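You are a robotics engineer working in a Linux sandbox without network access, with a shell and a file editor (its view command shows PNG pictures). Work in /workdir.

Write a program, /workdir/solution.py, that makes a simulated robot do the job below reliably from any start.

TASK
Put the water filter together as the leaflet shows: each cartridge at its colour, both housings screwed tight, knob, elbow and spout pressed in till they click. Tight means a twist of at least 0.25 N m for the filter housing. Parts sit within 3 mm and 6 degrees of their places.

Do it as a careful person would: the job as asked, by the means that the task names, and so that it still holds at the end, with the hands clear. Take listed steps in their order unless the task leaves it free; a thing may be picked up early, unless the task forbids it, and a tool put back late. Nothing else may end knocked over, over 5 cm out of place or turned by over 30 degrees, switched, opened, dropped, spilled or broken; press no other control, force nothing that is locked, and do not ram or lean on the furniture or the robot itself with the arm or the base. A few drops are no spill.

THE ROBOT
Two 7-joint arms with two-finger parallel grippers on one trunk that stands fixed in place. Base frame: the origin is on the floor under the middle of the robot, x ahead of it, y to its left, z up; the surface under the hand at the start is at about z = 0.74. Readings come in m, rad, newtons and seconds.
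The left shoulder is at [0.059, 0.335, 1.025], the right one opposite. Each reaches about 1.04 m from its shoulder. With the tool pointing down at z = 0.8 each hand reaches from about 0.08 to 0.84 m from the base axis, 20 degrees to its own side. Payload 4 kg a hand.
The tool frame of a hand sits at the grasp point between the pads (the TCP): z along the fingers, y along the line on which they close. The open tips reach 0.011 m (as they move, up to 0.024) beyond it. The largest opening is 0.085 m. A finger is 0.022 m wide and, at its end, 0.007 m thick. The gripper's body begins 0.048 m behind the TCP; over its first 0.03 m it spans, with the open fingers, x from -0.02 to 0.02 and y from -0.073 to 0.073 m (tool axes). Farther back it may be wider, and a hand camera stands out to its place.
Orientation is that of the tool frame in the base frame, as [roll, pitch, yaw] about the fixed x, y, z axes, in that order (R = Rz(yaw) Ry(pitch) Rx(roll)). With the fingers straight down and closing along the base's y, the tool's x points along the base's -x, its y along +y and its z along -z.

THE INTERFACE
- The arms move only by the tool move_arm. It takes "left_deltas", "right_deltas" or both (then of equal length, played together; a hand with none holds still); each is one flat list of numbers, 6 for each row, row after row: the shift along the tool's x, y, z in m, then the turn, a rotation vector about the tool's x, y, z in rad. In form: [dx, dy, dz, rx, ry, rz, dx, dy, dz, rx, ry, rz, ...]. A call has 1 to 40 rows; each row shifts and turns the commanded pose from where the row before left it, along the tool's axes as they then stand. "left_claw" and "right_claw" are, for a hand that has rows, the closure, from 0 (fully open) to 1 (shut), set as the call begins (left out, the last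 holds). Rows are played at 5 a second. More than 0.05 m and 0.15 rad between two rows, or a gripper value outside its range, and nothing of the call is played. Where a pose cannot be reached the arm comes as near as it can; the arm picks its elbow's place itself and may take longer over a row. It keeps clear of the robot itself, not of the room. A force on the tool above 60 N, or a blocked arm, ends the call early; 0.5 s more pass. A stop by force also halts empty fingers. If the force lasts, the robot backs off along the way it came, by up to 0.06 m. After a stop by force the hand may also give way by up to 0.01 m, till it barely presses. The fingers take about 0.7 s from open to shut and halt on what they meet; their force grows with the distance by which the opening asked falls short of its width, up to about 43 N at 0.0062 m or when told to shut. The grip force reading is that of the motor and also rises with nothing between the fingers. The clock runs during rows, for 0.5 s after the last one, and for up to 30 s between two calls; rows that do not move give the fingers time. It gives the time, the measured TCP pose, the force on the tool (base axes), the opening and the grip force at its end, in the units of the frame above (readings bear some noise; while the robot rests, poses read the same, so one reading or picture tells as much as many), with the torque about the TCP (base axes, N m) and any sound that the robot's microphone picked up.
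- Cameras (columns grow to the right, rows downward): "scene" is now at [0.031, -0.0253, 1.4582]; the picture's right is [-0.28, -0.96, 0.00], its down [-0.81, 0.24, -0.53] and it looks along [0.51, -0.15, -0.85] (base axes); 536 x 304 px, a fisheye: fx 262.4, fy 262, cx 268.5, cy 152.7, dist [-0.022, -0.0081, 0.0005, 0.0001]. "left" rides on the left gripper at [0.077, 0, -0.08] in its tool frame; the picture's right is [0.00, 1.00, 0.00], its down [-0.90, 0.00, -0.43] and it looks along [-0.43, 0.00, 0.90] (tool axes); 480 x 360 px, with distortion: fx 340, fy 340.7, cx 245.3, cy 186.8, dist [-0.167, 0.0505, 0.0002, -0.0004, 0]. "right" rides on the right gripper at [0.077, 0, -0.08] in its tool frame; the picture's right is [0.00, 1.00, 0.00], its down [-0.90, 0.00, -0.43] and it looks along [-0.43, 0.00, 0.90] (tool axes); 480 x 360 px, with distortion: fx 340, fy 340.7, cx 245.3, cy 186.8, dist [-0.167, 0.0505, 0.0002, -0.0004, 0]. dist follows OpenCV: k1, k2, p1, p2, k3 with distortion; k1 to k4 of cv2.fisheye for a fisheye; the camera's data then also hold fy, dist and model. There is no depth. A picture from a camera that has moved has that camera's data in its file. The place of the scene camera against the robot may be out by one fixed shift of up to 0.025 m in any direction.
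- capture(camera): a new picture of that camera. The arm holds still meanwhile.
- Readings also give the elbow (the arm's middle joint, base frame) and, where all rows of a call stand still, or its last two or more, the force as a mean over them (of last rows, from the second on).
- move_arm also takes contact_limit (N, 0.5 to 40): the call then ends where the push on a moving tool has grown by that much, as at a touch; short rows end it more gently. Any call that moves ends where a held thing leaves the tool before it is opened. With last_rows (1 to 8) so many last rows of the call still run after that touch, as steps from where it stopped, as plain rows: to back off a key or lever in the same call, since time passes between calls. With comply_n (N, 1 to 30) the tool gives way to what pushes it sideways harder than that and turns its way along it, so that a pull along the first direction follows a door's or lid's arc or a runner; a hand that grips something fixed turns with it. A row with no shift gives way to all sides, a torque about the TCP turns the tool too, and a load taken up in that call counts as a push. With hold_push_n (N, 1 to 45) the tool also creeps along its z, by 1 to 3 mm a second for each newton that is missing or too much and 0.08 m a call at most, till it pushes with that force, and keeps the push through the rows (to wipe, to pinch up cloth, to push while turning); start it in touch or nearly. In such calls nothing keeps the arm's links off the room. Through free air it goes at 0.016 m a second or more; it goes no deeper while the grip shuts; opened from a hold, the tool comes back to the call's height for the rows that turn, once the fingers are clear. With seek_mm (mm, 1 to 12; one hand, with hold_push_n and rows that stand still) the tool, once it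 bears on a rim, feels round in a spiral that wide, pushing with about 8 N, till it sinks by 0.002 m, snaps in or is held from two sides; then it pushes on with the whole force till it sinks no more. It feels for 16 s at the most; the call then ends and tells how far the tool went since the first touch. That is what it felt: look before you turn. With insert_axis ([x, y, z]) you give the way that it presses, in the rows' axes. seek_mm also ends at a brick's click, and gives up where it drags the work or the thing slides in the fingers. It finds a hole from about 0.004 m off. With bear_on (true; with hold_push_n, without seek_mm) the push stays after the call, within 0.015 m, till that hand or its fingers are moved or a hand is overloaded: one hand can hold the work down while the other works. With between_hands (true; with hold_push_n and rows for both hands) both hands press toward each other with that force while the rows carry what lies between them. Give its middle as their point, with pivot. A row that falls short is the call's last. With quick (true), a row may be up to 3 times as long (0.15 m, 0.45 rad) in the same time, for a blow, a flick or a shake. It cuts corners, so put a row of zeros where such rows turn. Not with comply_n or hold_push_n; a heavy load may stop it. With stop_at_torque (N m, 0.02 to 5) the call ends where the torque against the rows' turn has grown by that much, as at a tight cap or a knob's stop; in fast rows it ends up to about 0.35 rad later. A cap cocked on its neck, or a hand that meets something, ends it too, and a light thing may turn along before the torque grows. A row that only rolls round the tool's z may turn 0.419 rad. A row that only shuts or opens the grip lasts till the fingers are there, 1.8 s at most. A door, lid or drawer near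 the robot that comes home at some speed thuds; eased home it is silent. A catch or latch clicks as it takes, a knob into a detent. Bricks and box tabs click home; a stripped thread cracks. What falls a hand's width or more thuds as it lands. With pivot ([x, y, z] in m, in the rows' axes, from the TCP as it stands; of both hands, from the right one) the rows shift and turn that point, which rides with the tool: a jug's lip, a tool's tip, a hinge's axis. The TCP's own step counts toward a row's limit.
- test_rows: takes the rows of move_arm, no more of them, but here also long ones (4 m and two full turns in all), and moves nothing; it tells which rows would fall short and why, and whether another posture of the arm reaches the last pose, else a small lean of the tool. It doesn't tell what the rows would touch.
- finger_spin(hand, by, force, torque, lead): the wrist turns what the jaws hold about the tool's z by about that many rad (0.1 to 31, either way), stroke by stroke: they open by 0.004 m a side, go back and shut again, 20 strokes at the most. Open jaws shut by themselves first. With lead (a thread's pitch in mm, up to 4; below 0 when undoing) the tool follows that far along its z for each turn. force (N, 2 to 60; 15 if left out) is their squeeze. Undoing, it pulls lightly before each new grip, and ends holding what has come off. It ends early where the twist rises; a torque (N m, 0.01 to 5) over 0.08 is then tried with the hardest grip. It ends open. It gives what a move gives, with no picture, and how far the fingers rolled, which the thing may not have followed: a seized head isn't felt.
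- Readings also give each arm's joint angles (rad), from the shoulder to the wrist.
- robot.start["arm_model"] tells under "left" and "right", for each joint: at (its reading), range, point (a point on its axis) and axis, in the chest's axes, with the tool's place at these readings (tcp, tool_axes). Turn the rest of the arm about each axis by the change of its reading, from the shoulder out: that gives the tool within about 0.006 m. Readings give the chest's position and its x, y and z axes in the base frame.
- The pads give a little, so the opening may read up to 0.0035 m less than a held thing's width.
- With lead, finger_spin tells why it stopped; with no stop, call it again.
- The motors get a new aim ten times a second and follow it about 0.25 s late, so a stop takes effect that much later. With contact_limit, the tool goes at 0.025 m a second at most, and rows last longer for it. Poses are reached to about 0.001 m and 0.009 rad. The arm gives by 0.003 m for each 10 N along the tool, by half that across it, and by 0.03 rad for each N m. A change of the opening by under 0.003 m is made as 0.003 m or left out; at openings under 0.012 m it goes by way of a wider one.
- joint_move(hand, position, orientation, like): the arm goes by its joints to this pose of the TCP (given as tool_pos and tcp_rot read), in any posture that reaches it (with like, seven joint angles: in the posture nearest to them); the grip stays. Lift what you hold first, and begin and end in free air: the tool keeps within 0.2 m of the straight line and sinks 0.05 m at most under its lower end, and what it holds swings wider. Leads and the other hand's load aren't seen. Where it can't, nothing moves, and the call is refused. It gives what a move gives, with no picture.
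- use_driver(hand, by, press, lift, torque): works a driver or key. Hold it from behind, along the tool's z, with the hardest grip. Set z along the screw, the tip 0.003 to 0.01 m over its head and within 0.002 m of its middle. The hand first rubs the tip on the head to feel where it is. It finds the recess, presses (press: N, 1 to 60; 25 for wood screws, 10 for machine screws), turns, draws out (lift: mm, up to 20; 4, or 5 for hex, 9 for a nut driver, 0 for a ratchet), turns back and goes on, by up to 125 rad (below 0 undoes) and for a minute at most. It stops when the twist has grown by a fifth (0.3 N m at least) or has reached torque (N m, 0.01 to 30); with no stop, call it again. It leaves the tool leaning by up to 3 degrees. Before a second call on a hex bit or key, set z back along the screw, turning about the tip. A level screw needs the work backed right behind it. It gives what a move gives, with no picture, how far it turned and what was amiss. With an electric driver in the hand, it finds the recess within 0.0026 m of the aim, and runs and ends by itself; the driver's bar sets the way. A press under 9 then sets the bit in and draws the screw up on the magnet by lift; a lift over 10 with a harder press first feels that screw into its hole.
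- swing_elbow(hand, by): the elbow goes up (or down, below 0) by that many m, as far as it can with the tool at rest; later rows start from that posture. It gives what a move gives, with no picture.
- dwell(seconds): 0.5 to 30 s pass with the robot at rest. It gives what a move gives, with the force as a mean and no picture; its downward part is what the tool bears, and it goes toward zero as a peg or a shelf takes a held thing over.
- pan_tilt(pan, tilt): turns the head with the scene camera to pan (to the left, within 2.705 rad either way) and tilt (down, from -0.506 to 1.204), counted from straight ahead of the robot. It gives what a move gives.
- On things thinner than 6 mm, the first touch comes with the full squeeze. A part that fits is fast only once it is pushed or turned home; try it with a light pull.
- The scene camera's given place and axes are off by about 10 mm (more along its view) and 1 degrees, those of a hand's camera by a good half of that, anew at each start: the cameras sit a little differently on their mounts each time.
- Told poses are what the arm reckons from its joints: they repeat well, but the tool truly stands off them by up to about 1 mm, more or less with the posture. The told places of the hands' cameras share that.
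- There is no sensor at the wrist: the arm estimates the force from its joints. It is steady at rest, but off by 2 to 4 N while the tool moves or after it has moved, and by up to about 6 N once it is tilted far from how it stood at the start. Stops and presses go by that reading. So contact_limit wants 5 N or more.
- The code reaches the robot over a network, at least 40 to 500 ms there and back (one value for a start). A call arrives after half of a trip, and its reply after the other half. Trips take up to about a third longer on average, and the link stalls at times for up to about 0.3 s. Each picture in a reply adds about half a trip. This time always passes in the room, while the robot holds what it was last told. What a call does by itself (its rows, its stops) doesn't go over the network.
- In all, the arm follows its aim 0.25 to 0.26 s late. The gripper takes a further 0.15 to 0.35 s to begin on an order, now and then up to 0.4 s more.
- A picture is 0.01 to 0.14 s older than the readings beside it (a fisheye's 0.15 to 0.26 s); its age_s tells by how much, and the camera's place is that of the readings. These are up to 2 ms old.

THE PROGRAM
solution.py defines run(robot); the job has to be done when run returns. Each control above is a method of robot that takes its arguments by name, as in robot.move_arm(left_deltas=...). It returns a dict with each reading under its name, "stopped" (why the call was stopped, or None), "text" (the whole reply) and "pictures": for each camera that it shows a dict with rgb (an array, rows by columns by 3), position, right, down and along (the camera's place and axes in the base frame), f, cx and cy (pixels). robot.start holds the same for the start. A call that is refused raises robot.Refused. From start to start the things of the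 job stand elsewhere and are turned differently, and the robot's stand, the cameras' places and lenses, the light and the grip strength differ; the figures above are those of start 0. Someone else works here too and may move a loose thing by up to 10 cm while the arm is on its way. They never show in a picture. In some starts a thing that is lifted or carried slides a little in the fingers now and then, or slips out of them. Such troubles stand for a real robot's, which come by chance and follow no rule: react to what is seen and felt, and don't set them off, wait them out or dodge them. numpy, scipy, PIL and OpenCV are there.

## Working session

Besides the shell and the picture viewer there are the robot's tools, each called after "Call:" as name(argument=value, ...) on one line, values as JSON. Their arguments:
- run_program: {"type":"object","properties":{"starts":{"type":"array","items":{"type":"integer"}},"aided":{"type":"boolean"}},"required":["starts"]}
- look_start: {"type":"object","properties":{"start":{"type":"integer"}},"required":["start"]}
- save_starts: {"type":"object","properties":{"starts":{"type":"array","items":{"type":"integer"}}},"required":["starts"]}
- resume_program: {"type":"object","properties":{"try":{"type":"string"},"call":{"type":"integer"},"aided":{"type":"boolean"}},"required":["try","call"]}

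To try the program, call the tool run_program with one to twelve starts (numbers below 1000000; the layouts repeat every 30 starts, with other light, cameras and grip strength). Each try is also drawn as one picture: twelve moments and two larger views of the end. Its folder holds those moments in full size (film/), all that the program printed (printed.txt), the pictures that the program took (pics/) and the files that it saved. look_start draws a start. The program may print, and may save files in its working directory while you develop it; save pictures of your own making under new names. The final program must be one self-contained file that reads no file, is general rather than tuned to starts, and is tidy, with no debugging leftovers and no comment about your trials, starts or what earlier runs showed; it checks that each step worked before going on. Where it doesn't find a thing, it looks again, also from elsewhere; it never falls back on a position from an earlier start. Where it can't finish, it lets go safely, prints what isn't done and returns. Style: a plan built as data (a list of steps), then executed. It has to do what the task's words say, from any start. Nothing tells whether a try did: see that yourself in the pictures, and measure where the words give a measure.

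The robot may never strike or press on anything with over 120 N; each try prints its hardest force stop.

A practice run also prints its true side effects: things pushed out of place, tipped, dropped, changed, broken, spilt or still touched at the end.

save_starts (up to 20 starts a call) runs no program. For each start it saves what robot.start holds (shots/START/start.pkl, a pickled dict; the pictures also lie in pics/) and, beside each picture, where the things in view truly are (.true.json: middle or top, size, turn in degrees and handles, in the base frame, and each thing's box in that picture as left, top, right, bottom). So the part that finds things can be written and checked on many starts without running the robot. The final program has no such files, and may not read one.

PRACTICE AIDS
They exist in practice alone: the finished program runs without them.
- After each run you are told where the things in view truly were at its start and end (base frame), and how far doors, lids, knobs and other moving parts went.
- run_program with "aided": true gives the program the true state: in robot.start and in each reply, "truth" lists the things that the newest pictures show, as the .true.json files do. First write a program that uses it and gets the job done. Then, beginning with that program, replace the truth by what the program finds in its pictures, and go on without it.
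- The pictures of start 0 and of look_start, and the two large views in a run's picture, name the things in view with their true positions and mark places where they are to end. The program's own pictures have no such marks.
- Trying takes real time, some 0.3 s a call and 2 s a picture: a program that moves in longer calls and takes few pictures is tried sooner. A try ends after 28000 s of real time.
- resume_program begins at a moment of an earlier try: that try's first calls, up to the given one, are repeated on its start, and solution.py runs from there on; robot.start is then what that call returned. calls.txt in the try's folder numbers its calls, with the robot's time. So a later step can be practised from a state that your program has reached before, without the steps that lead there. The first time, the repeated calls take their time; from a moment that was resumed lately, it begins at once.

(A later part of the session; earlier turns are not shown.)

```bash
cd /workdir && cat src/60_motion.py src/62_grips.py
```

```text
# ---------------------------------------------------------------- motion

SWIVELS = (0.0, 0.45, 0.9)
TRUNK = post(0, 0, 0, 1200, 200, BLACK) + post(0, 0, 1200, 1580, 130, BLACK)


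class Mishap(Exception):
    """Something did not go as planned; the step has to be taken up anew."""


class NoWay(Mishap):
    """A hand finds no way to where it should go, and has not moved."""


def tool_pose(reading, side):
    return pose(Rotation.from_euler("xyz", reading[side + "_tcp_rot"]).as_matrix(), reading[side + "_tool_pos"])


class Hand:
    """One arm with its gripper and camera.

    While it holds a part, grip is the tool's pose in that part's frame with the jaws' widths.
    Its refuge is a free pose that it can return to along a straight line.
    """

    def __init__(self, robot, side, readings):
        start = robot.start
        self.robot, self.side, self.readings = robot, side, readings
        self.arm = Arm(start["arm_model"][side], pose(np.transpose(start["chest axes"]), start["chest position"]))
        self.outward = np.sign(self.arm.shoulder[1])
        self.camera = Camera(start["pictures"][side])
        self.mount = inverse(self.T) @ View(self.camera, start["pictures"][side]).told
        self.part = self.grip = self.refuge = None
        self.opening, self.clicks = FULL_OPENING, 0

    @property
    def T(self):
        return tool_pose(self.readings, self.side)

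    @property
    def q(self):
        return np.array(self.readings[self.side + "_joint angles"])

    @property
    def width(self):
        return float(np.clip(self.readings[self.side + "_gripper_width"], 0.0, FULL_OPENING))

    @property
    def force(self):
        return np.array(self.readings[self.side + "_wrist_force"])

    @property
    def torque(self):
        return np.array(self.readings[self.side + "_ft_torque"])

    def solids(self):
        """The hand and its arm, as something that hides things and stands in the other arm's way."""
        _, elbow, wrist = self.arm.forward(self.q)
        links = rod(1000 * self.arm.shoulder, 1000 * elbow, 55, BLACK) + rod(1000 * elbow, 1000 * wrist, 50, BLACK)
        return hand_solids(self.T, self.width) + links

    def balls(self):
        """Balls, in the tool's frame, that fill the hand and what it holds."""
        own = hand_balls(self.width)
        return own if self.part is None else np.r_[own, carried(inverse(self.grip.T), self.part.kind.balls)]

    # Planning.

    def gaps(self, T, elbow, wrist, balls, obstacles):
        """The room round each of the hand's balls and along the arm, for a stack of postures."""
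        along = np.array([0.0, 0.2, 0.4, 0.6, 0.8, 1.0])[:, None]
        links = elbow[..., None, :] + along * (wrist - elbow)[..., None, :]
        small = balls[:, 3] < 0.015
        return np.concatenate([obstacles.distance(apply(T, balls[small, :3]), 0.05) - balls[small, 3],
                               obstacles.distance(apply(T, balls[~small, :3])) - balls[~small, 3] - 0.003,
                               obstacles.distance(links) - 0.06], axis=-1)

    def postures(self, paths):
        """For straight paths of tool poses (n, k, 4, 4): the cost of the best posture, its joints, elbow and wrist."""
        q, elbow, wrist, spare = (np.array(a) for a in zip(*(self.arm.sketch(paths, self.outward * swivel)
                                                             for swivel in SWIVELS)))
        margin = np.minimum(self.arm.margin(q), np.abs(q[..., 5]) - 0.1).min(axis=-1)
        spare, jump = spare.min(axis=-1), np.abs(np.diff(q, axis=-2, prepend=q[..., :1, :])).max(axis=(-1, -2))
        cost = (np.maximum(0.6 - margin, 0) + 15 * np.maximum(0.04 - spare, 0) + 0.1 * jump
                + 0.04 * np.abs(q[..., 0, :] - self.q).max(axis=-1) + 0.1 * np.abs(np.array(SWIVELS) - 0.4)[:, None])
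        cost[(margin < 0.15) | (spare < 0.008) | (jump > 1.2)] = np.inf
        pick = cost.argmin(axis=0), np.arange(len(paths))
        return cost[pick], q[pick], elbow[pick], wrist[pick]

    def rate(self, path, balls, obstacles, room=0.0007):
        """A cost for each of n paths, given as a list of stacks (n, 4, 4); endless where one cannot be followed."""
        paths = np.stack(path, axis=1)
        cost, _, elbow, wrist = self.postures(paths)
        usable = np.flatnonzero(np.isfinite(cost))
        for chunk in np.array_split(usable, len(usable) // 150 + 1):
            gaps = self.gaps(paths[chunk], elbow[chunk], wrist[chunk], balls, obstacles).min(axis=1)
            crowding = np.sum(np.maximum(1 - (gaps - room) / 0.007, 0) ** 2, axis=1)
            cost[chunk] += np.where(gaps.min(axis=1, initial=1.0) > room, 0.25 * np.sqrt(crowding), np.inf)
            cost[chunk] += 25 * (0.04 - gaps[:, -6:].min(axis=1))
        return cost

    def route(self, goal, obstacles, chance):
        """Joint angles to pass on a free way to the goal, found by growing a tree from either end."""
        balls = self.balls()

        def room(q):
            return self.gaps(*self.arm.forward(q), balls, obstacles).min(axis=-1)

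        def free(a, b):
            q = np.linspace(a, b, int(np.linalg.norm((b - a) * [6, 6, 5, 5, 3, 3, 1]) / 0.1) + 3)
            from_ends = np.linalg.norm(q[:, None] - ends, axis=2)
            needed = np.minimum(0.022, (end_room - 0.003 + 0.04 * from_ends).min(axis=1))
            return all(np.all(room(q[k::6]) > needed[k::6]) for k in (2, 5, 0, 3, 1, 4) if k < len(q))

        def sprout(q, towards):
            """A posture near q: with the tool higher up, or on the way to another one."""
            if chance.random() < 0.6:
                T = self.arm.forward(q)[0]
                step = chance.normal(size=3) * 0.025 + chance.uniform(0, 0.15) * UP
                return self.arm.solve(backed(shifted(T, step), chance.uniform(-0.03, 0.06)), q)
            q = q + chance.random(7) * chance.random() * (towards - q)
            return q + chance.normal(size=7) * chance.uniform(0.03, 0.3) * [0.5, 0.5, 0.5, 0.7, 1, 1, 1]

        ends = np.array([self.q, goal])
        end_room = room(ends)
        trees = [[[q]] for q in ends]
        way = list(ends) if free(*ends) else None
        for turn in range(600):
            if way:
                break
            own, other = trees[turn % 2], trees[1 - turn % 2]
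            stem = own[chance.integers(len(own))]
            aim = sprout(stem[-1], ends[1 - turn % 2])
            if aim is None or self.arm.margin(aim) < 0.1 or self.arm.sketch(self.arm.forward(aim)[0])[3] < 0.01:
                continue
            if free(stem[-1], aim):
                own.append(stem + [aim])
                nearest = sorted(other, key=lambda branch: np.linalg.norm(branch[-1] - aim))[:2]
                way = next(((own[-1] + branch[::-1])[::1 if turn % 2 == 0 else -1]
                            for branch in (other[0], *nearest) if free(aim, branch[-1])), None)
        if not way:
            raise NoWay(f"no free way for the {self.side} hand")
        legs = []
        while len(way) > 1:
            way = way[next(k for k in range(len(way) - 1, 0, -1) if k == 1 or free(way[0], way[k])):]
            legs.append(way[0])
        return legs

    # Moving.

    def call(self, control, **arguments):
        reply = getattr(self.robot, control)(**arguments)
        self.readings.update(reply)
        self.clicks += "snap" in str(reply.get("heard"))
        part = self.part
        if part:
            part.T = self.T @ inverse(self.grip.T)
            if self.width < self.grip.width - 0.0045:
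                self.part = None
                part.lose()
                raise Mishap(f"the {part.kind.name} slipped out of the fingers")
        return reply

    def rows(self, rows, **options):
        return self.call("move_arm", **{self.side + "_deltas": np.ravel(rows).tolist()}, **options)

    def swing(self, q, splits=4):
        """Goes straight through the joints' space, in legs that keep the tool near a straight line."""
        tools = self.arm.forward(np.linspace(self.q, q, 11))[0]
        track, T = tools[:, :3, 3], tools[-1]
        bow = np.linalg.norm(track - np.linspace(track[0], track[-1], 11), axis=1).max()
        if bow < 0.12 and track[:, 2].min() > min(track[0, 2], track[-1, 2]) - 0.03 or not splits:
            try:
                reply = self.call("joint_move", hand=self.side, position=T[:3, 3].tolist(), like=list(map(float, q)),
                                  orientation=Rotation.from_matrix(T[:3, :3]).as_euler("xyz").tolist())
            except self.robot.Refused:
                reply = None if splits else self.play(tools[1:], 0.03)
            if reply and reply["stopped"]:
                raise Mishap(f"the {self.side} arm was stopped: {reply['stopped']}")
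            if reply:
                return
        self.swing((self.q + q) / 2, splits - 1)
        self.swing(q, splits - 1)

    def play(self, poses, step, turn=0.14, **options):
        """Moves the tool through these poses along straight lines, in rows no longer than step and turn."""
        rows, A = [], self.T
        for B in poses:
            shift, spin = np.split(difference(A, B), 2)
            n = int(max(np.linalg.norm(shift) / step, np.linalg.norm(spin) / turn)) + 1
            rows += [np.r_[shift @ rotation(spin * k / n) / n, spin / n] for k in range(n)]
            A = B
        for first in range(0, len(rows), 40):
            reply = self.rows(rows[first:first + 40], **options)
            if reply["stopped"]:
                break
        return reply

    def slide(self, T, within=0.002, step=0.03):
        """Moves straight to a pose through free air, and makes up for what is missing."""
        for _ in range(3):
            reply = self.play([T], step)
            if reply["stopped"]:
                raise Mishap(f"the {self.side} arm was stopped: {reply['stopped']}")
            error = np.linalg.norm(difference(self.T, T) * [1, 1, 1, 0.05, 0.05, 0.05])
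            if error < within:
                return
        if error > 0.005:
            raise Mishap(f"the {self.side} hand fell short of its aim")

    def feel(self, *poses, step=0.005, force=8.0):
        """Moves through poses till something is touched; returns how far short of the last one that was."""
        self.play(poses, step, contact_limit=force)
        return np.linalg.norm(self.T[:3, 3] - poses[-1][:3, 3])

    def seek(self):
        """Feels round in a small spiral for the way down."""
        self.rows(np.zeros((6, 6)), hold_push_n=9.0, seek_mm=3.5, insert_axis=(-self.T[2, :3]).tolist())

    def push(self, most):
        """Presses straight down, ever harder, till something clicks, and eases off."""
        aim, rest, clicks = self.T, self.force, self.clicks
        for _ in range(20):
            load = self.force - rest
            if self.clicks > clicks or load[2] > most:
                break
            shift = np.r_[0.0001 * load[:2], -0.0015]
            if self.rows(np.r_[shift @ aim[:3, :3], 0, 0, 0])["stopped"]:
                return
            aim = shifted(aim, shift)
        self.rows(np.r_[difference(aim, self.T)[:3], 0, 0, 0])

    def shut(self, width, squeeze=FULL_OPENING):
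        """Grips something that should be this wide, asking for an opening that is less by squeeze."""
        self.rows(np.zeros(6), **{self.side + "_claw": float(min(1 - (width - squeeze) / FULL_OPENING, 1))})
        if abs(self.width - width) > 0.004:
            raise Mishap(f"the {self.side} hand closed to {1000 * self.width:.0f} mm, not to {1000 * width:.0f} mm")

    def jaws(self, width):
        self.opening = width
        self.rows(np.zeros(6), **{self.side + "_claw": float(np.clip(1 - width / FULL_OPENING, 0, 1))})
# ---------------------------------------------------------------- ways to hold and to fit the parts

SPINS = pose(about(2, np.arange(24) * np.pi / 12))
Grip = namedtuple("Grip", "T width opening")

# The pads, width apart, pinch the z of the part's axes (or of the given ones) at this height and this depth from their tips (mm).
# The tool leans from the axis by each of the tilts (degrees), about the line on which the jaws close.
Hold = namedtuple("Hold", "width height depth tilts cost axes", defaults=(0.0, np.eye(4)))


def room_in(solids, poses, balls):
    """The least room between some solids and a set of balls, for each pose of these."""
    return (solids.distance(apply(poses, balls[:, :3]), 0.06) - balls[:, 3]).min(axis=-1)


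def can_grip(kind, T, width, opening):
    """For tool poses in a part's frame: whether the open hand gets there, and then only the pads touch the part."""
    pads_shut = pad_balls(width)
    fits = room_in(kind.shape, T, hand_balls(width)[len(pads_shut):]) > 0.002
    if opening > width:
        for pad in np.split(pads_shut, 2):
            fits &= np.abs(room_in(kind.shape, T, pad) - 0.0007) < 0.0018
        for back in (0.0, 0.012, 0.03):
            fits[fits] = room_in(kind.shape, backed(T[fits], back), hand_balls(opening)) > 0.003
    return fits


class Grips:
    """Tool poses in a part's frame: a row for each way to hold it and, if it is round, a column for each turn."""

    def __init__(self, kind, holds, gaps=(12, 5)):
        self.kind, rows = kind, []
        for hold, gap in product(holds, gaps):
            width, opening = mm(hold.width, hold.width + 2 * gap)
            tilts = np.radians(sorted({side * tilt for tilt in hold.tilts for side in (-1, 1)} - {-180}))
            R = about(1, tilts) @ about(0, np.pi)
            pinch = mm(0, 0, hold.height) + 0.0053 * np.abs(np.sin(tilts))[:, None] * UP
            T = hold.axes @ SPINS @ pose(R, pinch - (fingertip(width) - hold.depth / 1000) * R[:, :, 2])[:, None]
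            T = T if kind.round else T.reshape(-1, 1, 4, 4)
            rows += [(t, (width, opening), hold.cost + 0.3 * (gap < gaps[0]))
                     for t in T[can_grip(kind, T[:, 0], width, opening)]]
        self.T, self.jaws, self.cost = map(np.array, zip(*rows))

    def one(self, row, column):
        return Grip(self.T[row, column], *self.jaws[row])

    def levelled(self, T):
        """The same grips, turned a little so that some close level on a part that lies at this pose."""
        x, y, z = T[2, :3]
        out = copy(self)
        out.T = pose(about(2, wrapped(len(SPINS) * np.arctan2(y, x)) / len(SPINS) * (abs(z) < 0.9))) @ self.T
        return out

    def varied(self, T, chance, count=9000):
        """Less neat grips for a part that lies awkwardly: slid along the pads and turned about the pinch."""
        tools = T @ self.T
        rows, columns = chance.choice(np.argwhere((tools[..., 2, 2] < -0.3) & (np.abs(tools[..., 2, 1]) < 0.4)), count).T
        step = chance.uniform(-1, 1, (count, 6)) * (0.006, 0, 0.0025, 0.13, 0.5, 0.13)
        out = copy(self)
        out.T, out.jaws = nudged(self.T[rows, columns], step, 0.018 * UP)[:, None], self.jaws[rows]
        out.cost = self.cost[rows] + np.linalg.norm(step * (60, 0, 100, 3, 0.5, 3), axis=1)
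        keep = np.zeros(count, bool)
        for jaws in np.unique(out.jaws, axis=0):
            same = np.all(out.jaws == jaws, axis=1)
            keep[same] = can_grip(self.kind, out.T[same, 0], *jaws)
        out.T, out.jaws, out.cost = out.T[keep], out.jaws[keep], out.cost[keep]
        return out


class Fitting:
    """How a kind of part goes to its seat; heights in mm above the seat.

    It meets a guide at each of its entries, counts as in once it has sunk so far, and is let go at rest by opening
    the jaws by release. Where it clicks, the grip may push it with that force, and the fingertips press on its top.
    """

    def __init__(self, kind, holds, entries, sunk, rest=0, release=10, push=0, top=None, gaps=(12, 5), room=0.7, squeeze=90):
        self.kind, self.holds, self.gaps, self.push, self.top = kind, holds, gaps, push, top
        self.entries, (self.sunk, self.rest, self.release, self.room) = mm(*entries), mm(sunk, rest, release, room)
        self.squeeze = squeeze / 1000

    @cached_property
    def grips(self):
        return Grips(self.kind, self.holds, self.gaps)

    def way_in(self, tool):
        """The way of a tool that has this pose when its part is seated: down from above, and back."""
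        resting = shifted(tool, self.rest * UP)
        return [shifted(tool, (self.entries[0] + 0.04) * UP), shifted(tool, self.entries[-1] * UP), resting,
                backed(resting, 0.03), backed(resting, 0.075)]

    def way_out(self, tool):
        """The way of a tool that grips a part at this pose: in along the fingers, and up."""
        return [backed(tool, 0.1), backed(tool, 0.035), tool, shifted(tool, max(self.entries[0] + 0.03, 0.09) * UP)]


def from_above(width, height, depth=5.7, steepest=40):
    return [Hold(width, height, depth, (tilt,), 0.012 * tilt) for tilt in range(0, steepest + 1, 10)]


SIDEWAYS = 45, 60, 75, 90
CARTRIDGE_HOLDS = from_above(33.6, 66, 14) + [Hold(33.6, height, 13, SIDEWAYS) for height in (22, 42, 60)]
FITTINGS = {fitting.kind: fitting for fitting in (
    Fitting(SEAL, from_above(51.5, 6.2), (14,), 9, room=0.2, squeeze=1.5),
    Fitting(PLEATED, CARTRIDGE_HOLDS, (18,), 6),
    Fitting(RESIN, CARTRIDGE_HOLDS, (18,), 6),
    Fitting(CENTRER, from_above(41.8, 7, steepest=60), (10,), 4),
    Fitting(HOUSING, from_above(48.5, 90, 14) + [Hold(48.5, height, 16, SIDEWAYS) for height in (42, 62, 82)],
            (102, 10), 8.2, rest=6),
    Fitting(KNOB, from_above(24.8, 10) + [Hold(24.8, 5, 10, (45, 60, 90, 120, 150, 180), 0.3)], (13,), 6,
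            push=26, top=18),
    Fitting(ELBOW, from_above(17.2, 23) + from_above(14.6, 36.5)
            + [Hold(17.2, 12.5, 5.5, (60, 75, 90, 105, 120)), Hold(9.2, 1, 5.7, (135, 160, 180), 0.5),
               Hold(9.4, 18, 3.5, (60, 75, 90, 105), 0.8, axes=pose(about(1, -np.pi / 2), mm(0, 0, 36.8))),
               Hold(42.5, -4, 6, range(15, 180, 15), 0.3, axes=pose(about(1, -np.pi / 2), mm(0, 0, 21.25)))], (14,), 9,
            push=26, top=42.5),
    Fitting(SPOUT, [Hold(7.8, 36, 7, (20, 30, 40, 50, 60, 75)), Hold(7.8, 65, 3.5, (60, 90, 120), 0.8),
                    Hold(7.8, 85, 8, (0, 15), 1.2)], (14,), 9, push=50))}


def rated(hand, tools, jaws, way, obstacles, steepest, room=0.0007):
    """Costs of tool poses (n, m, 4, 4) with the way that each stands for; jaws are each row's shut and open width."""
    tilt = angle_between(tools[..., :3, 2], -UP)
    cost, jaws = np.full(tilt.shape, np.inf), np.asarray(jaws)
    for shut, opened in np.unique(jaws, axis=0):
        chosen = np.all(jaws == (shut, opened), axis=1)[:, None] & (tilt < steepest)
        if chosen.any():
            cost[chosen] = hand.rate(way(tools[chosen]), np.r_[pad_balls(shut), hand_balls(opened)], obstacles, room)
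    return cost + 0.35 * tilt ** 2


def cheapest(cost):
    return np.unravel_index(cost.argmin(), cost.shape)


class Planner:
    """Chooses hands and grips that bring a part of some kind to its seat, at once or from hand to hand."""

    def __init__(self, hands, fitting, seat):
        self.hands, self.fitting, self.seat, self.grips = hands, fitting, seat, fitting.grips
        self.seat_costs = {}

    def seating(self, hand, tools, widths, obstacles):
        jaws = np.c_[widths, widths + self.fitting.release]
        return rated(hand, self.seat @ tools, jaws, self.fitting.way_in, obstacles, 1.65, self.fitting.room)

    def best_seating(self, hand, grip, obstacles):
        """The cost and the tool's pose for seating a part that is held with this grip."""
        tools = (SPINS if self.fitting.kind.round else SPINS[:1]) @ grip.T
        cost = self.seating(hand, tools[None], np.array([grip.width]), obstacles)[0]
        return cost.min(), self.seat @ tools[cost.argmin()]

    def row_costs(self, hand, obstacles):
        """What it costs this hand to seat the part with each row of the grips."""
        if hand not in self.seat_costs:
            self.seat_costs[hand] = self.seating(hand, self.grips.T, self.grips.jaws[:, 0], obstacles).min(axis=1)
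        return self.seat_costs[hand]

    def best_taking(self, taker, held, obstacles):
        """The cost and the grip with which a hand takes over a part that is held like this, and seats it."""
        loose = held.width + self.fitting.release
        giver = Solids(hand_solids(held.T, held.width) + hand_solids(backed(held.T, 0.003), loose))
        costs = self.row_costs(taker, obstacles) + self.grips.cost + 1.5
        best = np.inf, None
        for row in np.argsort(costs):
            if costs[row] >= best[0]:
                break
            tools, balls = self.grips.T[row], np.r_[tuple(map(hand_balls, self.grips.jaws[row]))]
            room = room_in(giver, np.array([backed(tools, back) for back in (0.0, 0.015, 0.04)]), balls).min(axis=0)
            cost = costs[row] + np.where(room > 0.0025, 100 * np.maximum(0.01 - room, 0), np.inf)
            if cost.min() < best[0]:
                best = cost.min(), self.grips.one(row, cost.argmin())
        return best

    def picking(self, hand, T, grips, obstacles):
        """What it costs this hand to pick a part up from this pose with each of the grips."""
        tools = T @ grips.T
        cost = rated(hand, tools, grips.jaws, self.fitting.way_out, obstacles, 1.1, 0.0)
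        return cost + grips.cost[:, None] + 2 * tools[..., 2, 1] ** 2

    def best_pick(self, T, obstacles):
        """The cost, the hand and the grip of the best pick from this pose that leads to the seat."""
        grips = self.grips.levelled(T)
        picks = {hand: self.picking(hand, T, grips, obstacles) for hand in self.hands}
        best = np.inf, None, None
        for hand, cost in picks.items():
            total = cost + self.row_costs(hand, obstacles)[:, None]
            if total.min() < best[0]:
                best = total.min(), hand, grips.one(*cheapest(total))
        for (hand, cost), taker in zip(picks.items(), self.hands[::-1]):
            for row in np.argsort(cost.min(axis=1))[:8]:
                if cost[row].min() + self.row_costs(taker, obstacles).min() + 1.5 >= best[0]:
                    break
                grip = grips.one(row, cost[row].argmin())
                total = cost[row].min() + self.best_taking(taker, grip, obstacles)[0]
                if total < best[0]:
                    best = total, hand, grip
        return best

    def any_pick(self, T, obstacles, chance):
        """The cost, the hand and the grip of a pick that at least gets the part out of where it lies."""
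        best = np.inf, None, None
        for grips, hand in product((self.grips.levelled(T), self.grips.varied(T, chance)), self.hands):
            cost = self.picking(hand, T, grips, obstacles)
            if cost.min(initial=np.inf) < best[0]:
                best = cost.min(), hand, grips.one(*cheapest(cost))
        return best
```

```bash
cd /workdir && cat src/70_lookout.py src/80_plan.py dev/spy.py
```

```text
# ---------------------------------------------------------------- going places and looking

LEEWAY = mm((0, 0, 0), (-50, 0, 0), (-100, 0, 0), (0, 50, 0), (0, -50, 0), (0, 0, 40), (-60, 0, 40), (50, 0, 0),
            (-150, 0, 40))
DOME = np.array([distance * np.array([np.cos(up) * np.cos(around), np.cos(up) * np.sin(around), np.sin(up)])
                 for distance, up, around in product((0.21, 0.28), np.radians([25, 40, 55, 72]), np.arange(16) * np.pi / 8)])


class Lookout:
    """The two hands, as they move about over the scene and take pictures of it."""

    def __init__(self, robot):
        readings = dict(robot.start)
        self.robot, self.chance = robot, np.random.default_rng(0)
        self.hands = [Hand(robot, side, readings) for side in ("left", "right")]
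        self.scene = Scene(self.chance)
        self.unseen = []

    def other(self, hand):
        return self.hands[1 - self.hands.index(hand)]

    def fixtures(self, *without):
        return Solids(TRUNK + self.unseen + self.scene.solids(*without))

    def obstacles(self, hand, more=()):
        return Solids(self.fixtures(hand.part).items + self.other(hand).solids() + list(more))

    def keep_above(self, height):
        """Sets the height under which things may stand that have not been found."""
        self.unseen = block((200, -900, 0), (1300, 900, 1000 * height), TABLE, 0) if height else []

    def travel(self, hand, way):
        """Takes a hand to the first of some poses, in a posture from which it can go on through the rest."""
        cost, q, _, _ = hand.postures(np.array([way]))
        q = hand.arm.solve(way[0], q[0, 0]) if np.isfinite(cost[0]) else None
        if q is None:
            raise NoWay(f"the {hand.side} hand does not reach that far")
        route, hand.refuge = hand.route(q, self.obstacles(hand), self.chance), None
        for q in route:
            hand.swing(q)
        hand.refuge = hand.T

    def park(self, hand):
        spot = mm(400, 480 * hand.outward, 1130)
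        if np.linalg.norm(hand.T[:3, 3] - spot) > 0.02:
            T = pose(frame(-UP, (1, 0, 0)), spot) @ SPINS
            self.travel(hand, [T[hand.postures(T[:, None])[0].argmin()]])

    def view(self, hand):
        picture = self.robot.capture(camera=hand.side)["pictures"][hand.side]
        return View(hand.camera, picture, hand.T, hand.solids() + self.other(hand).solids())

    def aim_camera(self, hand, target, eyes, costs, keep_clear=()):
        """Takes a hand's camera to the best of some places, facing the target; tells whether there was one."""
        rolls = SPINS[::2]
        T = (pose(frame(target - eyes), eyes)[:, None] @ rolls @ inverse(hand.mount)).reshape(-1, 4, 4)
        cost = hand.rate([T], hand.balls(), self.obstacles(hand, keep_clear), 0.015) + np.repeat(costs, len(rolls))
        wrists = backed(T, hand.arm.hand)[:, :3, 3]
        apart = hand.outward * (wrists[:, 1] - backed(self.other(hand).T, hand.arm.hand)[1, 3])
        cost += np.where(apart > 0.08, 10 * np.maximum(0.22 - apart, 0), np.inf)
        for _ in range(3):
            best = cost.argmin()
            if not np.isfinite(cost[best]):
                break
            try:
                self.travel(hand, [T[best]])
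                return True
            except NoWay:
                cost[np.linalg.norm(wrists - wrists[best], axis=1) < 0.12] = np.inf
        return False

    def tour(self, hand, stops):
        """The views from about these pairs of a target and an eye."""
        return [self.view(hand) for target, eye in stops
                if self.aim_camera(hand, target, eye + LEEWAY, 5 * np.linalg.norm(LEEWAY, axis=1))]

    def watch(self, hand, points, eyes_so_far, keep_clear=(), scale=1.0):
        """Takes a camera to where it sees some points freely, and from another side than the other eyes did."""
        target = np.mean(points, axis=0)
        spots = (np.array(points)[:, None] + 0.015 * np.r_[np.eye(3), -np.eye(3)[:2]]).reshape(-1, 3)
        eyes, things = target + scale * DOME, Solids(self.scene.solids())
        hands = Solids(self.other(hand).solids() + list(keep_clear))
        costs = 3 * np.linalg.norm(DOME, axis=1) + 0.5 * unit(DOME)[:, 2]
        for k, eye in enumerate(eyes):
            rays, reach = unit(spots - eye), np.linalg.norm(spots - eye, axis=1)
            costs[k] += 3 * np.mean((things.cast(eye, rays)[0] < reach - 0.04) | (hands.cast(eye, rays)[0] < reach))
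        for eye in eyes_so_far:
            costs += 1.5 * (unit(DOME) @ unit(eye - target)) ** 2
        return self.aim_camera(hand, target, eyes, costs, keep_clear)

    def wide_views(self, aside=0.0):
        stops = mm(((680, 50, 750), (480, 180, 1170)), ((740, 280, 750), (600, 180, 1150)),
                   ((520, 300, 750), (520, 440, 1170))) + aside * self.chance.normal(size=(3, 2, 3)) * (1, 1, 0)
        return [view for hand in self.hands for view in self.tour(hand, stops * (1, hand.outward, 1))]

    def close_views(self):
        """Views of both ends of the board, and of the base."""
        views, board = [], self.scene.board.T
        for hand in self.hands:
            side, middle = np.array([1, hand.outward, 1]), board[:3, 3]
            far, near = apply(board, mm((230, -130, 10), (230, 80, 10)) * (np.sign(board[1, 0]) * hand.outward, 1, 1))
            stops = [(far, far + mm(-100, 80, 320) * side), (near, near + mm(40, -100, 320) * side)]
            stops += [(middle + mm(0, 30, 50) * side, middle + eye * side)
                      for eye in mm((0, -80, 270), (-80, 80, 270), (30, 150, 260))]
            views += self.tour(hand, stops)
            self.park(hand)
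        return views

    def survey(self):
        """Finds the station, what stands round it and the loose parts."""
        scene = self.scene
        for hand in self.hands:
            if hand.T[2, 3] < 1.06:
                hand.slide(shifted(hand.T, (1.07 - hand.T[2, 3]) * UP))
        self.keep_above(1.012)
        for aside in (0.0, 0.04, 0.08):
            views = self.wide_views(aside)
            if scene.find_station(views) and scene.find_leaflet(views):
                break
        else:
            raise Mishap("the filter's base and its leaflet were not found")
        self.keep_above(0.905)
        views += self.close_views()
        scene.base.T, scene.board.T, _ = calibrate(views, scene.base.T, scene.board.T, (4, 3, 2, 2))
        scene.find_tray(views)
        for part in scene.parts:
            scene.find(part, views)
        self.keep_above(None)

    def views_round(self, point, count):
        """Views of a point from several sides."""
        views = []
        for hand in sorted(self.hands, key=lambda hand: -hand.outward * point[1]):
            self.park(self.other(hand))
            while len(views) < count and self.watch(hand, [point], [view.eye for view in views], scale=1.35):
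                views.append(self.view(hand))
            if views:
                break
        return views

    def find_lost(self, needed):
        """Looks for the parts whose places are not known: round where each was last seen, and then all over.

        Only for a part of the needed kind is a search that failed made again.
        """
        scene = self.scene
        for part in [part for part in scene.parts if part.T is None and (part.kind is needed or not part.hunted)]:
            part.hunted = True
            self.keep_above(0.86)
            views, near = [], part.last_seen
            if near is not None:
                near, part.last_seen = np.r_[near[:2], TABLE_HEIGHT + 0.03], None
                views = self.views_round(near, 3)
            if not (views and scene.find(part, views, near)):
                for hand in self.hands:
                    self.park(hand)
                scene.find(part, views + self.wide_views(0.03) + self.close_views())
            self.keep_above(None)
        if all(part.T is None for part in scene.parts if part.kind is needed):
            raise Mishap(f"the {needed.name} was not found")


# ---------------------------------------------------------------- the plan

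# A seat is given in the base's frame (mm). A fastened part counts as home only after its click or its twist.
Step = namedtuple("Step", "title kind seat finish fastened", defaults=(None, False))
WHITE_BOSS, ORANGE_BOSS = BOSSES["pleated"], BOSSES["resin"]
PLAN = [
    Step("sealing ring round the white boss", SEAL, (*WHITE_BOSS, DECK), Job.slip_down),
    Step("sealing ring round the orange boss", SEAL, (*ORANGE_BOSS, DECK), Job.slip_down),
    Step("pleated cartridge on the white boss", PLEATED, (*WHITE_BOSS, 58)),
    Step("resin cartridge on the orange boss", RESIN, (*ORANGE_BOSS, 58)),
    Step("centring ring on the pleated cartridge", CENTRER, (*WHITE_BOSS, 140)),
    Step("centring ring on the resin cartridge", CENTRER, (*ORANGE_BOSS, 140)),
    Step("housing screwed over the pleated cartridge", HOUSING, (*WHITE_BOSS, 48), Job.screw_tight, True),
    Step("housing screwed over the resin cartridge", HOUSING, (*ORANGE_BOSS, 48), Job.screw_tight, True),
    Step("knob clicked onto the valve", KNOB, (*VALVE, 50), Job.click_in, True),
    Step("elbow clicked into the blue port", ELBOW, (*INLET, 46), Job.click_in, True),
    Step("spout clicked into the chrome port", SPOUT, (*OUTLET, 46), None, True),
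]
ATTEMPTS = 8


def persist(job, title, action, attempts):
    """Tries an action, which is told the attempt's number, till it passes its own checks."""
    for attempt in range(attempts):
        try:
            if attempt:
                job.recover()
            action(attempt)
            return True
        except (Mishap, job.robot.Refused) as trouble:
            print(f"{title}: {trouble}")
    return False


def run(robot):
    job, to_do = Job(robot), list(PLAN)
    if persist(job, "survey", lambda attempt: job.survey(), 2):
        while to_do and persist(job, to_do[0].title, lambda attempt: job.advance(to_do[0], attempt % 3 == 2), ATTEMPTS):
            print("done:", to_do.pop(0).title)
    persist(job, "hands clear", lambda attempt: job.withdraw() if attempt else (job.recover(), job.withdraw()), 3)
    for step in to_do:
        print("not done:", step.title)


# ---------------------------------------------------------------- development aids
import os, sys, time, pickle, traceback
START = int(os.getcwd().split('start')[-1])
LOG, DUMP = open('log.txt', 'w'), open('dump.pkl', 'wb')
SPY = dict(t=0.0, n=0, pics=0, truth=[], job=None)
MID = {'swan neck spout': mm(21.5, 0, 63), 'valve knob': mm(0, 0, 10), 'inlet elbow': mm(-8, 0, 22), 'filter base': mm(0, 0, 44)}
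def log(*a): print(f"{SPY['t']:6.1f}", *a, file=LOG, flush=True)
def dump(**k): pickle.dump(dict(k, t=SPY['t'], n=SPY['n']), DUMP); DUMP.flush()
def r_(v, k=1, d=1): return ' '.join(f'{x:.{d}f}' for x in np.ravel(v) * k)
def where():
    f, names = sys._getframe(2), []
    while f:
        if f.f_code.co_name not in ('call', 'rows', 'f', 'g', '<lambda>', 'persist', 'run', 'plain_run', '<module>', 'advance', 'bring', '<listcomp>', '<genexpr>') and 'Mishap' in f.f_globals: names.append(f.f_code.co_name)
        f = f.f_back
    return '/'.join(names[::-1][-4:])
def versus(kind, P):
    ts = [t for tr in SPY['truth'][-2:] for t in tr or [] if t['name'] == kind.name]
    if not ts or P is None: return 'no truth'
    c = place(P, MID.get(kind.name, kind.middle)); t = min(ts[::-1], key=lambda t: round(np.linalg.norm(t['centre'] - c), 2))
    yaw = '' if kind.round else f" yaw {np.degrees(wrapped(np.arctan2(P[1, 0], P[0, 0]) - np.radians(t['yaw']))):.1f}"
    return f"ERR {r_(c - t['centre'], 1000)} tilt {np.degrees(angle_between(P[:3, 2], UP)):.1f}/{t['tilt']}{yaw} true {r_(t['centre'], 1000, 0)}"
class Spy:
    def __init__(s, r): s.r = r; s.start = r.start; s.Refused = r.Refused
    def __getattr__(s, n):
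        def f(**k):
            SPY['n'] += 1
            try: r = getattr(s.r, n)(**k)
            except s.r.Refused as e: log('#', SPY['n'], where(), n, 'REFUSED', str(e)[:150]); raise
            if n == 'capture':
                SPY['pics'] += 1; SPY['truth'].append(r.get('truth')); log('#', SPY['n'], where(), 'pic', SPY['pics'], k['camera']); return r
            SPY['t'] = r['t']; h = k.get('hand') or ('left' if 'left_deltas' in k else 'right')
            job = SPY['job']; p = np.array(r[h + '_tool_pos'])
            if job and job.scene.base.T is not None: p = place(inverse(job.scene.base.T), p)
            opts = ' '.join(f'{a}={b:.2f}' for a, b in k.items() if isinstance(b, (int, float)))
            rows = len(k[h + '_deltas']) // 6 if h + '_deltas' in k else ''
            log('#', SPY['n'], where(), h[0].upper(), n[:5], rows, opts, '| p', r_(p, 1000), '| F', r_(r[h + '_wrist_force']), '| M', r_(r[h + '_ft_torque'], 1, 2), '| w', r_(r[h + '_gripper_width'], 1000), f"g{r[h + '_gripper_force']:.0f}",
                f"STOP {r['stopped'][:70]}" if r['stopped'] else '', f"HEARD {r['heard']}" if r.get('heard') else '')
            return r
        return f
def wrap(cls, name, after):
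    inner = getattr(cls, name)
    def g(*a, **k):
        out = inner(*a, **k); after(out, *a, **k); return out
    setattr(cls, name, g)
def tag(view, self, hand):
    view.number = SPY['pics']; dump(what='view', number=view.number, side=hand.side, told=view.told, tool=view.tool, hands=view.hands, truth=SPY['truth'][-1])
wrap(Lookout, 'view', tag)
def seen(views): return [(v.number, v.told, v.camera.correction) for v in views]
plain_follow = follow
def follow(kind, T, views, others, spread, chance, axes=None):
    c = time.process_time(); fit = plain_follow(kind, T, views, others, spread, chance, axes)
    log('  follow', kind.name, where(), [v.number for v in views], f'share {fit.share:.2f} n {fit.found:.0f} moved', r_(place(fit.T, kind.middle) - place(T, kind.middle), 1000), f'{np.degrees(np.linalg.norm(difference(T, fit.T)[3:])):.1f}deg', versus(kind, fit.T), f'cpu {time.process_time() - c:.1f}')
    dump(what='follow', kind=kind.name, shape=kind.shape.items, T=T, views=seen(views), others=others, spread=spread, axes=axes, out=fit.T, share=fit.share, where=where())
    return fit
def found(ok, self, part, views, near=None):
    SPY['truth'].append([t for v in views for t in SPY['truth'][:] [SPY['index'][v.number]] or []]); SPY['truth'].append(SPY['truth'][-1])
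    log('  find', part.kind.name, len(views), f'rating {part.rating:.2f}', versus(part.kind, part.T))
SPY['index'] = {}
wrap(Lookout, 'view', lambda view, *a: SPY['index'].update({view.number: len(SPY['truth']) - 1}))
wrap(Scene, 'find', found)
wrap(Job, '__init__', lambda out, self, robot: SPY.update(job=self))
wrap(Job, 'survey', lambda out, self: dump(what='scene', B=self.scene.base.T, D=self.scene.board.T, L=self.scene.leaflet.T, Y=self.scene.tray.T, parts=[(p.kind.name, p.T) for p in self.scene.parts], cor={h.side: h.camera.correction for h in self.hands}))
plain_route = Hand.route
def route(hand, goal, obstacles, chance):
    c = time.process_time()
    try: return plain_route(hand, goal, obstacles, chance)
    finally:
        if time.process_time() - c > 2: log('  slow route', where(), f'{time.process_time() - c:.0f} s'); dump(what='route', side=hand.side, q=hand.q, goal=goal, balls=hand.balls(), obstacles=obstacles.items, readings={k: v for k, v in hand.readings.items() if k.startswith(('left', 'right'))})
Hand.route = route
plain_print = print
def print(*a, **k):
    plain_print(*a, **k) if k or not str(a[0]).startswith('done:') else None
    if not k: log('====', *a, f'(cpu {time.process_time():.0f})')
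plain_run = run
def run(robot):
    try: plain_run(Spy(robot))
    except Exception: log(traceback.format_exc()); raise
    plain_print('end', SPY['t'], 'calls', SPY['n'], 'pics', SPY['pics'], 'cpu', round(time.process_time()))
```

```bash
cd /workdir && cat src/75_job.py
```

```text
# ---------------------------------------------------------------- the work

STROKE, TIGHT = 2.1, 0.5


def deviation(T, seat, kind):
    """How far a pose is from a seat: sideways, upwards and in its turn."""
    shift, turn = np.split(difference(seat, T), 2)
    return np.hypot(*shift[:2]), shift[2], angle_between(T[:3, 2], seat[:3, 2]) if kind.round else np.linalg.norm(turn)


class Job(Lookout):
    """Takes the parts up and fits them to the base."""

    def seat_of(self, step):
        return self.scene.base.T @ pose(p=mm(*step.seat))

    def look_at_seat(self, hands, step, height):
        """Views from these hands of a spot over a seat, each set right by what it shows of the base."""
        point = mm(*step.seat) + height * UP
        views = [view for view in map(self.view, hands)
                 if view.camera.inside(view.project(place(self.scene.base.T, point)), -60)]
        views = self.scene.track_base(views, point)
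        if not views:
            raise Mishap("the base is not where it was")
        return views

    # Picking up, passing on and putting down.

    def close_in(self, hand, part, grip, distances, locate):
        """Nears a part along the fingers, measuring its place anew before each leg, and grips it."""
        for distance in distances:
            locate()
            if hand.feel(backed(part.T @ grip.T, distance)) > 0.004:
                raise Mishap(f"the {hand.side} hand met something on its way to the {part.kind.name}")
        hand.shut(grip.width, FITTINGS[part.kind].squeeze)

    def take(self, hand, part, grip):
        way_out, views, planned = FITTINGS[part.kind].way_out, [], part.T

        def locate():
            views.append(self.view(hand))
            if not self.scene.track(part, views, STANDING if planned[2, 2] > 0.9995 else LYING):
                part.lose()
                raise Mishap(f"the {part.kind.name} is not where it was")
            if np.linalg.norm(part.middle - place(planned, part.kind.middle)) > 0.007:
                raise Mishap(f"the {part.kind.name} has moved")

        self.park(self.other(hand))
        hand.jaws(grip.opening)
        self.travel(hand, way_out(part.T @ grip.T))
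        self.close_in(hand, part, grip, (0.035, -0.001 if part.kind in (SEAL, CENTRER) else 0.0), locate)
        part.rest, part.fast = part.T[:3, :3], False
        hand.part, hand.grip, hand.refuge = part, grip, way_out(hand.T)[-1]
        hand.slide(hand.refuge, within=0.004)

    def let_go(self, hand, release):
        hand.part = None
        hand.jaws(hand.grip.width + release)
        hand.refuge = backed(hand.T, 0.075)
        hand.slide(hand.refuge, within=0.004)

    def measure_grip(self, hand, views):
        part = hand.part
        if not self.scene.track(part, views, HELD, hand.T[:3, :3]):
            raise Mishap(f"the {part.kind.name} cannot be made out in the fingers")
        hand.grip = hand.grip._replace(T=inverse(part.T) @ hand.T)

    def hand_over(self, giver, grip):
        """Holds the part out, so that the other hand takes it with this grip."""
        taker, part, count = self.other(giver), giver.part, 4000
        spots = pose(Rotation.random(count, self.chance).as_matrix(),
                     self.chance.uniform(mm(430, -150, 880), mm(700, 150, 1080), (count, 3)))
        ways = {giver: lambda T: [T, backed(T, 0.075)], taker: lambda T: [backed(T, 0.09), T]}
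        cost = 3 * spots[:, 2, 3]
        for hand, held in (giver, giver.grip), (taker, grip):
            usable = np.isfinite(cost)
            tools = spots[usable] @ held.T
            cost[usable] += rated(hand, tools[None], [held[1:]], ways[hand], self.fixtures(part), 1.9, 0.03)[0]
            cost[usable] += 10 * np.maximum(0.15 - hand.outward * backed(tools, hand.arm.hand)[:, 1, 3], 0)
        if not np.isfinite(cost.min()):
            raise Mishap("the hands find no place to meet")
        self.park(taker)
        self.travel(giver, ways[giver](spots[cost.argmin()] @ giver.grip.T))
        taker.jaws(grip.opening)
        self.travel(taker, ways[taker](part.T @ grip.T))
        self.close_in(taker, part, grip, (0.03, 0.0), lambda: self.measure_grip(giver, list(map(self.view, self.hands))))
        taker.part, taker.grip, taker.refuge = part, grip, None
        self.let_go(giver, FITTINGS[part.kind].release)

    def set_down(self, hand, planner=None):
        """Lays the held part on a free spot of the board; with a planner, on one from which it can be fitted."""
        part, board, count = hand.part, self.scene.board, 1500
        kind, fitting, upright = part.kind, FITTINGS[part.kind], self.chance.random(count) < 0.3
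        R = about(2, self.chance.uniform(-np.pi, np.pi, count)) @ np.where(upright[:, None, None], np.eye(3), part.rest)
        T = pose(R, apply(board.T, self.chance.uniform(mm(-260, -120, 0), mm(260, 80, 0), (count, 3))) - R @ kind.middle)
        lowest = (apply(T, kind.balls[:, :3])[..., 2] - kind.balls[:, 3]).min(axis=1)
        T = shifted(T, (board.T[2, 3] + BOARD_TOP / 1000 + 0.002 - lowest)[:, None] * UP)
        obstacles = self.fixtures(part)
        around = Solids(self.scene.solids(part, board)[1:] + board.solids()[2:])
        room = (around.distance(apply(T, kind.balls[:, :3]), 0.1) - kind.balls[:, 3]).min(axis=1)
        cost = rated(hand, (T @ hand.grip.T)[None], [hand.grip[1:]], fitting.way_out, obstacles, 1.65, 0.0)[0]
        cost += np.where(room > 0.015, -15 * room, np.inf) + upright * (3.0 if kind.stem else 0.3)
        cost += 4 * np.linalg.norm(T[:, :2, 3] - mm(550, 0), axis=1) + self.chance.random(count) * 0.5
        best = [k for k in np.argsort(cost)[:6] if np.isfinite(cost[k])]
        if not best:
            raise Mishap(f"there is no free spot for the {kind.name}")
        spot = T[next((k for k in best if planner and np.isfinite(planner.best_pick(T[k], obstacles)[0])), best[0])]
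        tool = spot @ hand.grip.T
        self.park(self.other(hand))
        self.travel(hand, fitting.way_out(tool)[::-1])
        hand.feel(shifted(tool, -0.003 * UP))
        self.let_go(hand, fitting.release)
        if not self.scene.track(part, [self.view(hand)], ADRIFT):
            part.lose()

    # Fitting.

    def fetch(self, step, planner):
        """Picks up the part of the step's kind that suits its seat best; returns the hand that holds it."""
        options = []
        for part in (part for part in self.scene.parts if part.kind is step.kind and part.T is not None):
            cost, hand, grip = planner.best_pick(part.T, self.fixtures(part))
            if hand is None:
                cost, hand, grip = planner.any_pick(part.T, self.fixtures(part), self.chance)
                cost += 10
            towards_seat = np.sign(step.seat[0]) * place(inverse(self.scene.base.T), part.middle)[0]
            options.append((cost - 6 * towards_seat, hand, part, grip))
        _, hand, part, grip = min(options, key=lambda option: option[0])
        if hand is None:
            part.lose()
            raise Mishap(f"there is no way to grip the {part.kind.name}")
        self.take(hand, part, grip)
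        return hand

    def bring(self, step):
        """Gets a part to the step's seat, passing it from hand to hand or laying it down anew if need be."""
        planner = Planner(self.hands, FITTINGS[step.kind], self.seat_of(step))
        for _ in range(5):
            hand = next((hand for hand in self.hands if hand.part), None)
            if hand is None:
                self.find_lost(step.kind)
                hand = self.fetch(step, planner)
            part, obstacles = hand.part, self.fixtures(hand.part)
            cost, tool = planner.best_seating(hand, hand.grip, obstacles)
            passing, grip = planner.best_taking(self.other(hand), hand.grip, obstacles) if cost > 1.5 else (np.inf, None)
            if passing < cost:
                self.hand_over(hand, grip)
            elif np.isfinite(cost):
                self.insert(hand, step, tool)
                return part
            else:
                self.set_down(hand, planner)
        raise Mishap(f"the {step.kind.name} could not be got into a grip that fits")

    def line_up(self, hand, step, height):
        """Brings the held part right over its seat, at this height; returns the tool's pose that would seat it."""
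        part, fitting = hand.part, FITTINGS[step.kind]
        for _ in range(5):
            self.measure_grip(hand, self.look_at_seat(self.hands, step, height))
            seat = self.seat_of(step)
            if part.kind.round:
                seat = pose(frame(seat[:3, 2], part.T[:3, 0]), seat[:3, 3])
            tool = seat @ hand.grip.T
            aside, above, turn = deviation(part.T, seat, part.kind)
            if aside < 0.0007 and turn < 0.03 and above < height + 0.004:
                break
            cost = hand.rate([T[None] for T in fitting.way_in(tool)], hand_balls(hand.width), self.fixtures(part),
                             fitting.room - 0.002)
            if not np.isfinite(cost[0]):
                raise Mishap(f"the {part.kind.name} has shifted in the fingers")
            hand.feel(shifted(tool, height * UP))
        return tool

    def lower(self, hand, tool, height, enough):
        """Lowers the held part towards this height over its seat, feeling for the way in if it sticks."""
        for seeking in (False, True):
            if seeking:
                hand.seek()
                tool = pose(tool[:3, :3], np.r_[hand.T[:2, 3], tool[2, 3]])
            hand.feel(shifted(tool, height * UP))
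            if hand.T[2, 3] - tool[2, 3] < enough:
                return
        raise Mishap(f"the {hand.part.kind.name} did not go in")

    def insert(self, hand, step, tool):
        part, fitting, watcher, clicks = hand.part, FITTINGS[step.kind], self.other(hand), hand.clicks
        way, seat = fitting.way_in(tool), self.seat_of(step)
        self.park(watcher)
        self.travel(hand, way)
        self.watch(watcher, [place(seat, height * UP) for height in (*fitting.entries, fitting.entries[0] + 0.015)],
                   [(way[1] @ hand.mount)[:3, 3]], [item for T in way[1:] for item in hand_solids(T, hand.width + 0.01)])
        for entry, following in zip(fitting.entries, (*fitting.entries[1:], None)):
            tool = self.line_up(hand, step, entry + 0.004)
            if following:
                self.lower(hand, tool, following + 0.004, following + 0.01)
        self.lower(hand, tool, fitting.rest - 0.003, fitting.sunk)
        if fitting.push and hand.clicks == clicks:
            hand.push(fitting.push)
        part.fast = hand.clicks > clicks
        self.let_go(hand, fitting.release)

    def inspect(self, part, step):
        """Measures where a part lies that has been let go at its seat."""
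        views = self.look_at_seat(self.hands, step, part.kind.heart[2])
        if not self.scene.track(part, views, ADRIFT, elsewhere=[self.seat_of(step)]):
            part.lose()
            raise Mishap(f"the {part.kind.name} is not at its seat")

    # Finishing what is on its seat but not yet home.

    def reach_over(self, part, step, height, holds, gap, way=lambda T: [T], preference=lambda T: 0.0):
        """Brings the hand that is best placed just over a part at its seat; returns it and the tool's pose there."""
        grips, seat = Grips(part.kind, holds, (gap,)), shifted(self.seat_of(step), height * UP)
        tools = seat @ grips.T
        costs = np.array([rated(hand, tools, grips.jaws, lambda T: [shifted(T, 0.06 * UP), *way(T)], self.fixtures(part), 0.8)
                          for hand in self.hands]) + grips.cost[:, None] + preference(tools)
        if not np.isfinite(costs.min()):
            raise Mishap(f"no hand reaches the {part.kind.name} at its seat")
        side, *index = cheapest(costs)
        hand, grip = self.hands[side], grips.one(*index)
        self.park(self.other(hand))
        hand.jaws(grip.opening)
        self.travel(hand, [shifted(seat @ grip.T, 0.06 * UP), *way(seat @ grip.T)])
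        self.look_at_seat([hand], step, 0.0)
        return hand, shifted(self.seat_of(step), height * UP) @ grip.T

    def leave(self, hand, part, step):
        """Lifts the hand off a part, and sets the other one to watch it as well."""
        hand.slide(hand.refuge, within=0.004)
        self.watch(self.other(hand), [place(self.seat_of(step), part.kind.heart)], [(hand.T @ hand.mount)[:3, 3]])

    def slip_down(self, part, step):
        """Pushes a sealing ring down round its boss, with a fingertip on its high side and one opposite."""
        lean = part.T[:3, 2] * (1, 1, 0)
        hand, tool = self.reach_over(part, step, 0.0, from_above(45, 9.7, steepest=20), 0,
                                     preference=lambda T: -2 * (T[..., :3, 1] @ unit(lean)) ** 2)
        hand.feel(shifted(tool, 0.02 * UP), shifted(tool, -0.001 * UP), force=12.0)
        self.leave(hand, part, step)

    def click_in(self, part, step):
        """Presses on a part's top with the closed fingertips."""
        fitting = FITTINGS[part.kind]
        hand, tool = self.reach_over(part, step, 0.0, from_above(0, fitting.top + 5.7, steepest=30), 0)
        clicks = hand.clicks
        hand.feel(shifted(tool, 0.015 * UP), shifted(tool, -0.003 * UP))
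        if hand.clicks == clicks:
            hand.push(52.0)
        part.fast = hand.clicks > clicks
        self.leave(hand, part, step)

    def screw_tight(self, part, step):
        """Turns a housing down its thread, stroke by stroke, till it resists."""
        def arc(T, count=5):
            axis = self.seat_of(step)
            return [axis @ pose(about(2, -STROKE * k), -0.0012 * k * UP) @ inverse(axis) @ T for k in np.linspace(0, 1, count)]

        height = deviation(part.T, self.seat_of(step), part.kind)[1]
        hand, tool = self.reach_over(part, step, height, from_above(48.5, 90, 14, steepest=20), 6, arc)
        if hand.feel(shifted(tool, 0.04 * UP), tool) > 0.004:
            raise Mishap("the fingers did not get round the housing")
        stroke, opening = arc(tool, 17), hand.opening
        for _ in range(16):
            hand.shut(0.048)
            idle = hand.torque[2]
            hand.play(stroke[1:], 0.03, stop_at_torque=TIGHT)
            part.fast = hand.torque[2] - idle > 0.8 * TIGHT
            hand.jaws(opening)
            if part.fast:
                break
            turned = np.argmin([np.linalg.norm(difference(hand.T, T)) for T in stroke])
            hand.play(stroke[turned::-1], 0.03)
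        hand.refuge = shifted(hand.T, 0.06 * UP)
        self.leave(hand, part, step)

    # Steps.

    def is_on(self, part, step):
        """Whether a part is on its guide, if not yet home."""
        aside, above, turn = deviation(part.T, self.seat_of(step), part.kind)
        return aside < 0.005 and above < FITTINGS[part.kind].sunk + 0.002 and turn < (0.45 if part.kind is SEAL else 0.1)

    def is_home(self, part, step):
        aside, above, turn = deviation(part.T, self.seat_of(step), part.kind)
        return max(aside, above, -above / 2) < 0.0025 and turn < 0.1 and (part.fast or not step.fastened)

    def advance(self, step, afresh):
        """Does what a step still lacks, and checks it; afresh, a part that lies on the seat is taken up again."""
        if not any(hand.part for hand in self.hands):
            self.find_lost(step.kind)
        loose = [part for part in self.scene.parts if part.T is not None and all(hand.part is not part for hand in self.hands)]
        part = next((part for part in loose if part.kind is step.kind and self.is_on(part, step)), None)
        if part is None or not part.fast and (afresh or not step.finish):
            part = self.bring(step)
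            self.inspect(part, step)
        if step.finish and self.is_on(part, step) and not self.is_home(part, step):
            step.finish(self, part, step)
            self.inspect(part, step)
        if not self.is_home(part, step):
            raise Mishap(f"the {part.kind.name} is not home")
        self.scene.join(part, pose(p=mm(*step.seat)))

    def recover(self):
        """Takes both hands back into free air."""
        self.keep_above(None)
        for hand in self.hands:
            if hand.part is None and hand.width < hand.opening - 0.002:
                hand.jaws(hand.opening)
            if hand.refuge is not None and np.linalg.norm(hand.T[:3, 3] - hand.refuge[:3, 3]) > 0.005:
                hand.play([hand.refuge], 0.02)

    def withdraw(self):
        """Lays down what is still held, and takes the hands clear."""
        for hand in self.hands:
            if hand.part:
                self.set_down(hand)
        for hand in self.hands:
            self.park(hand)
```

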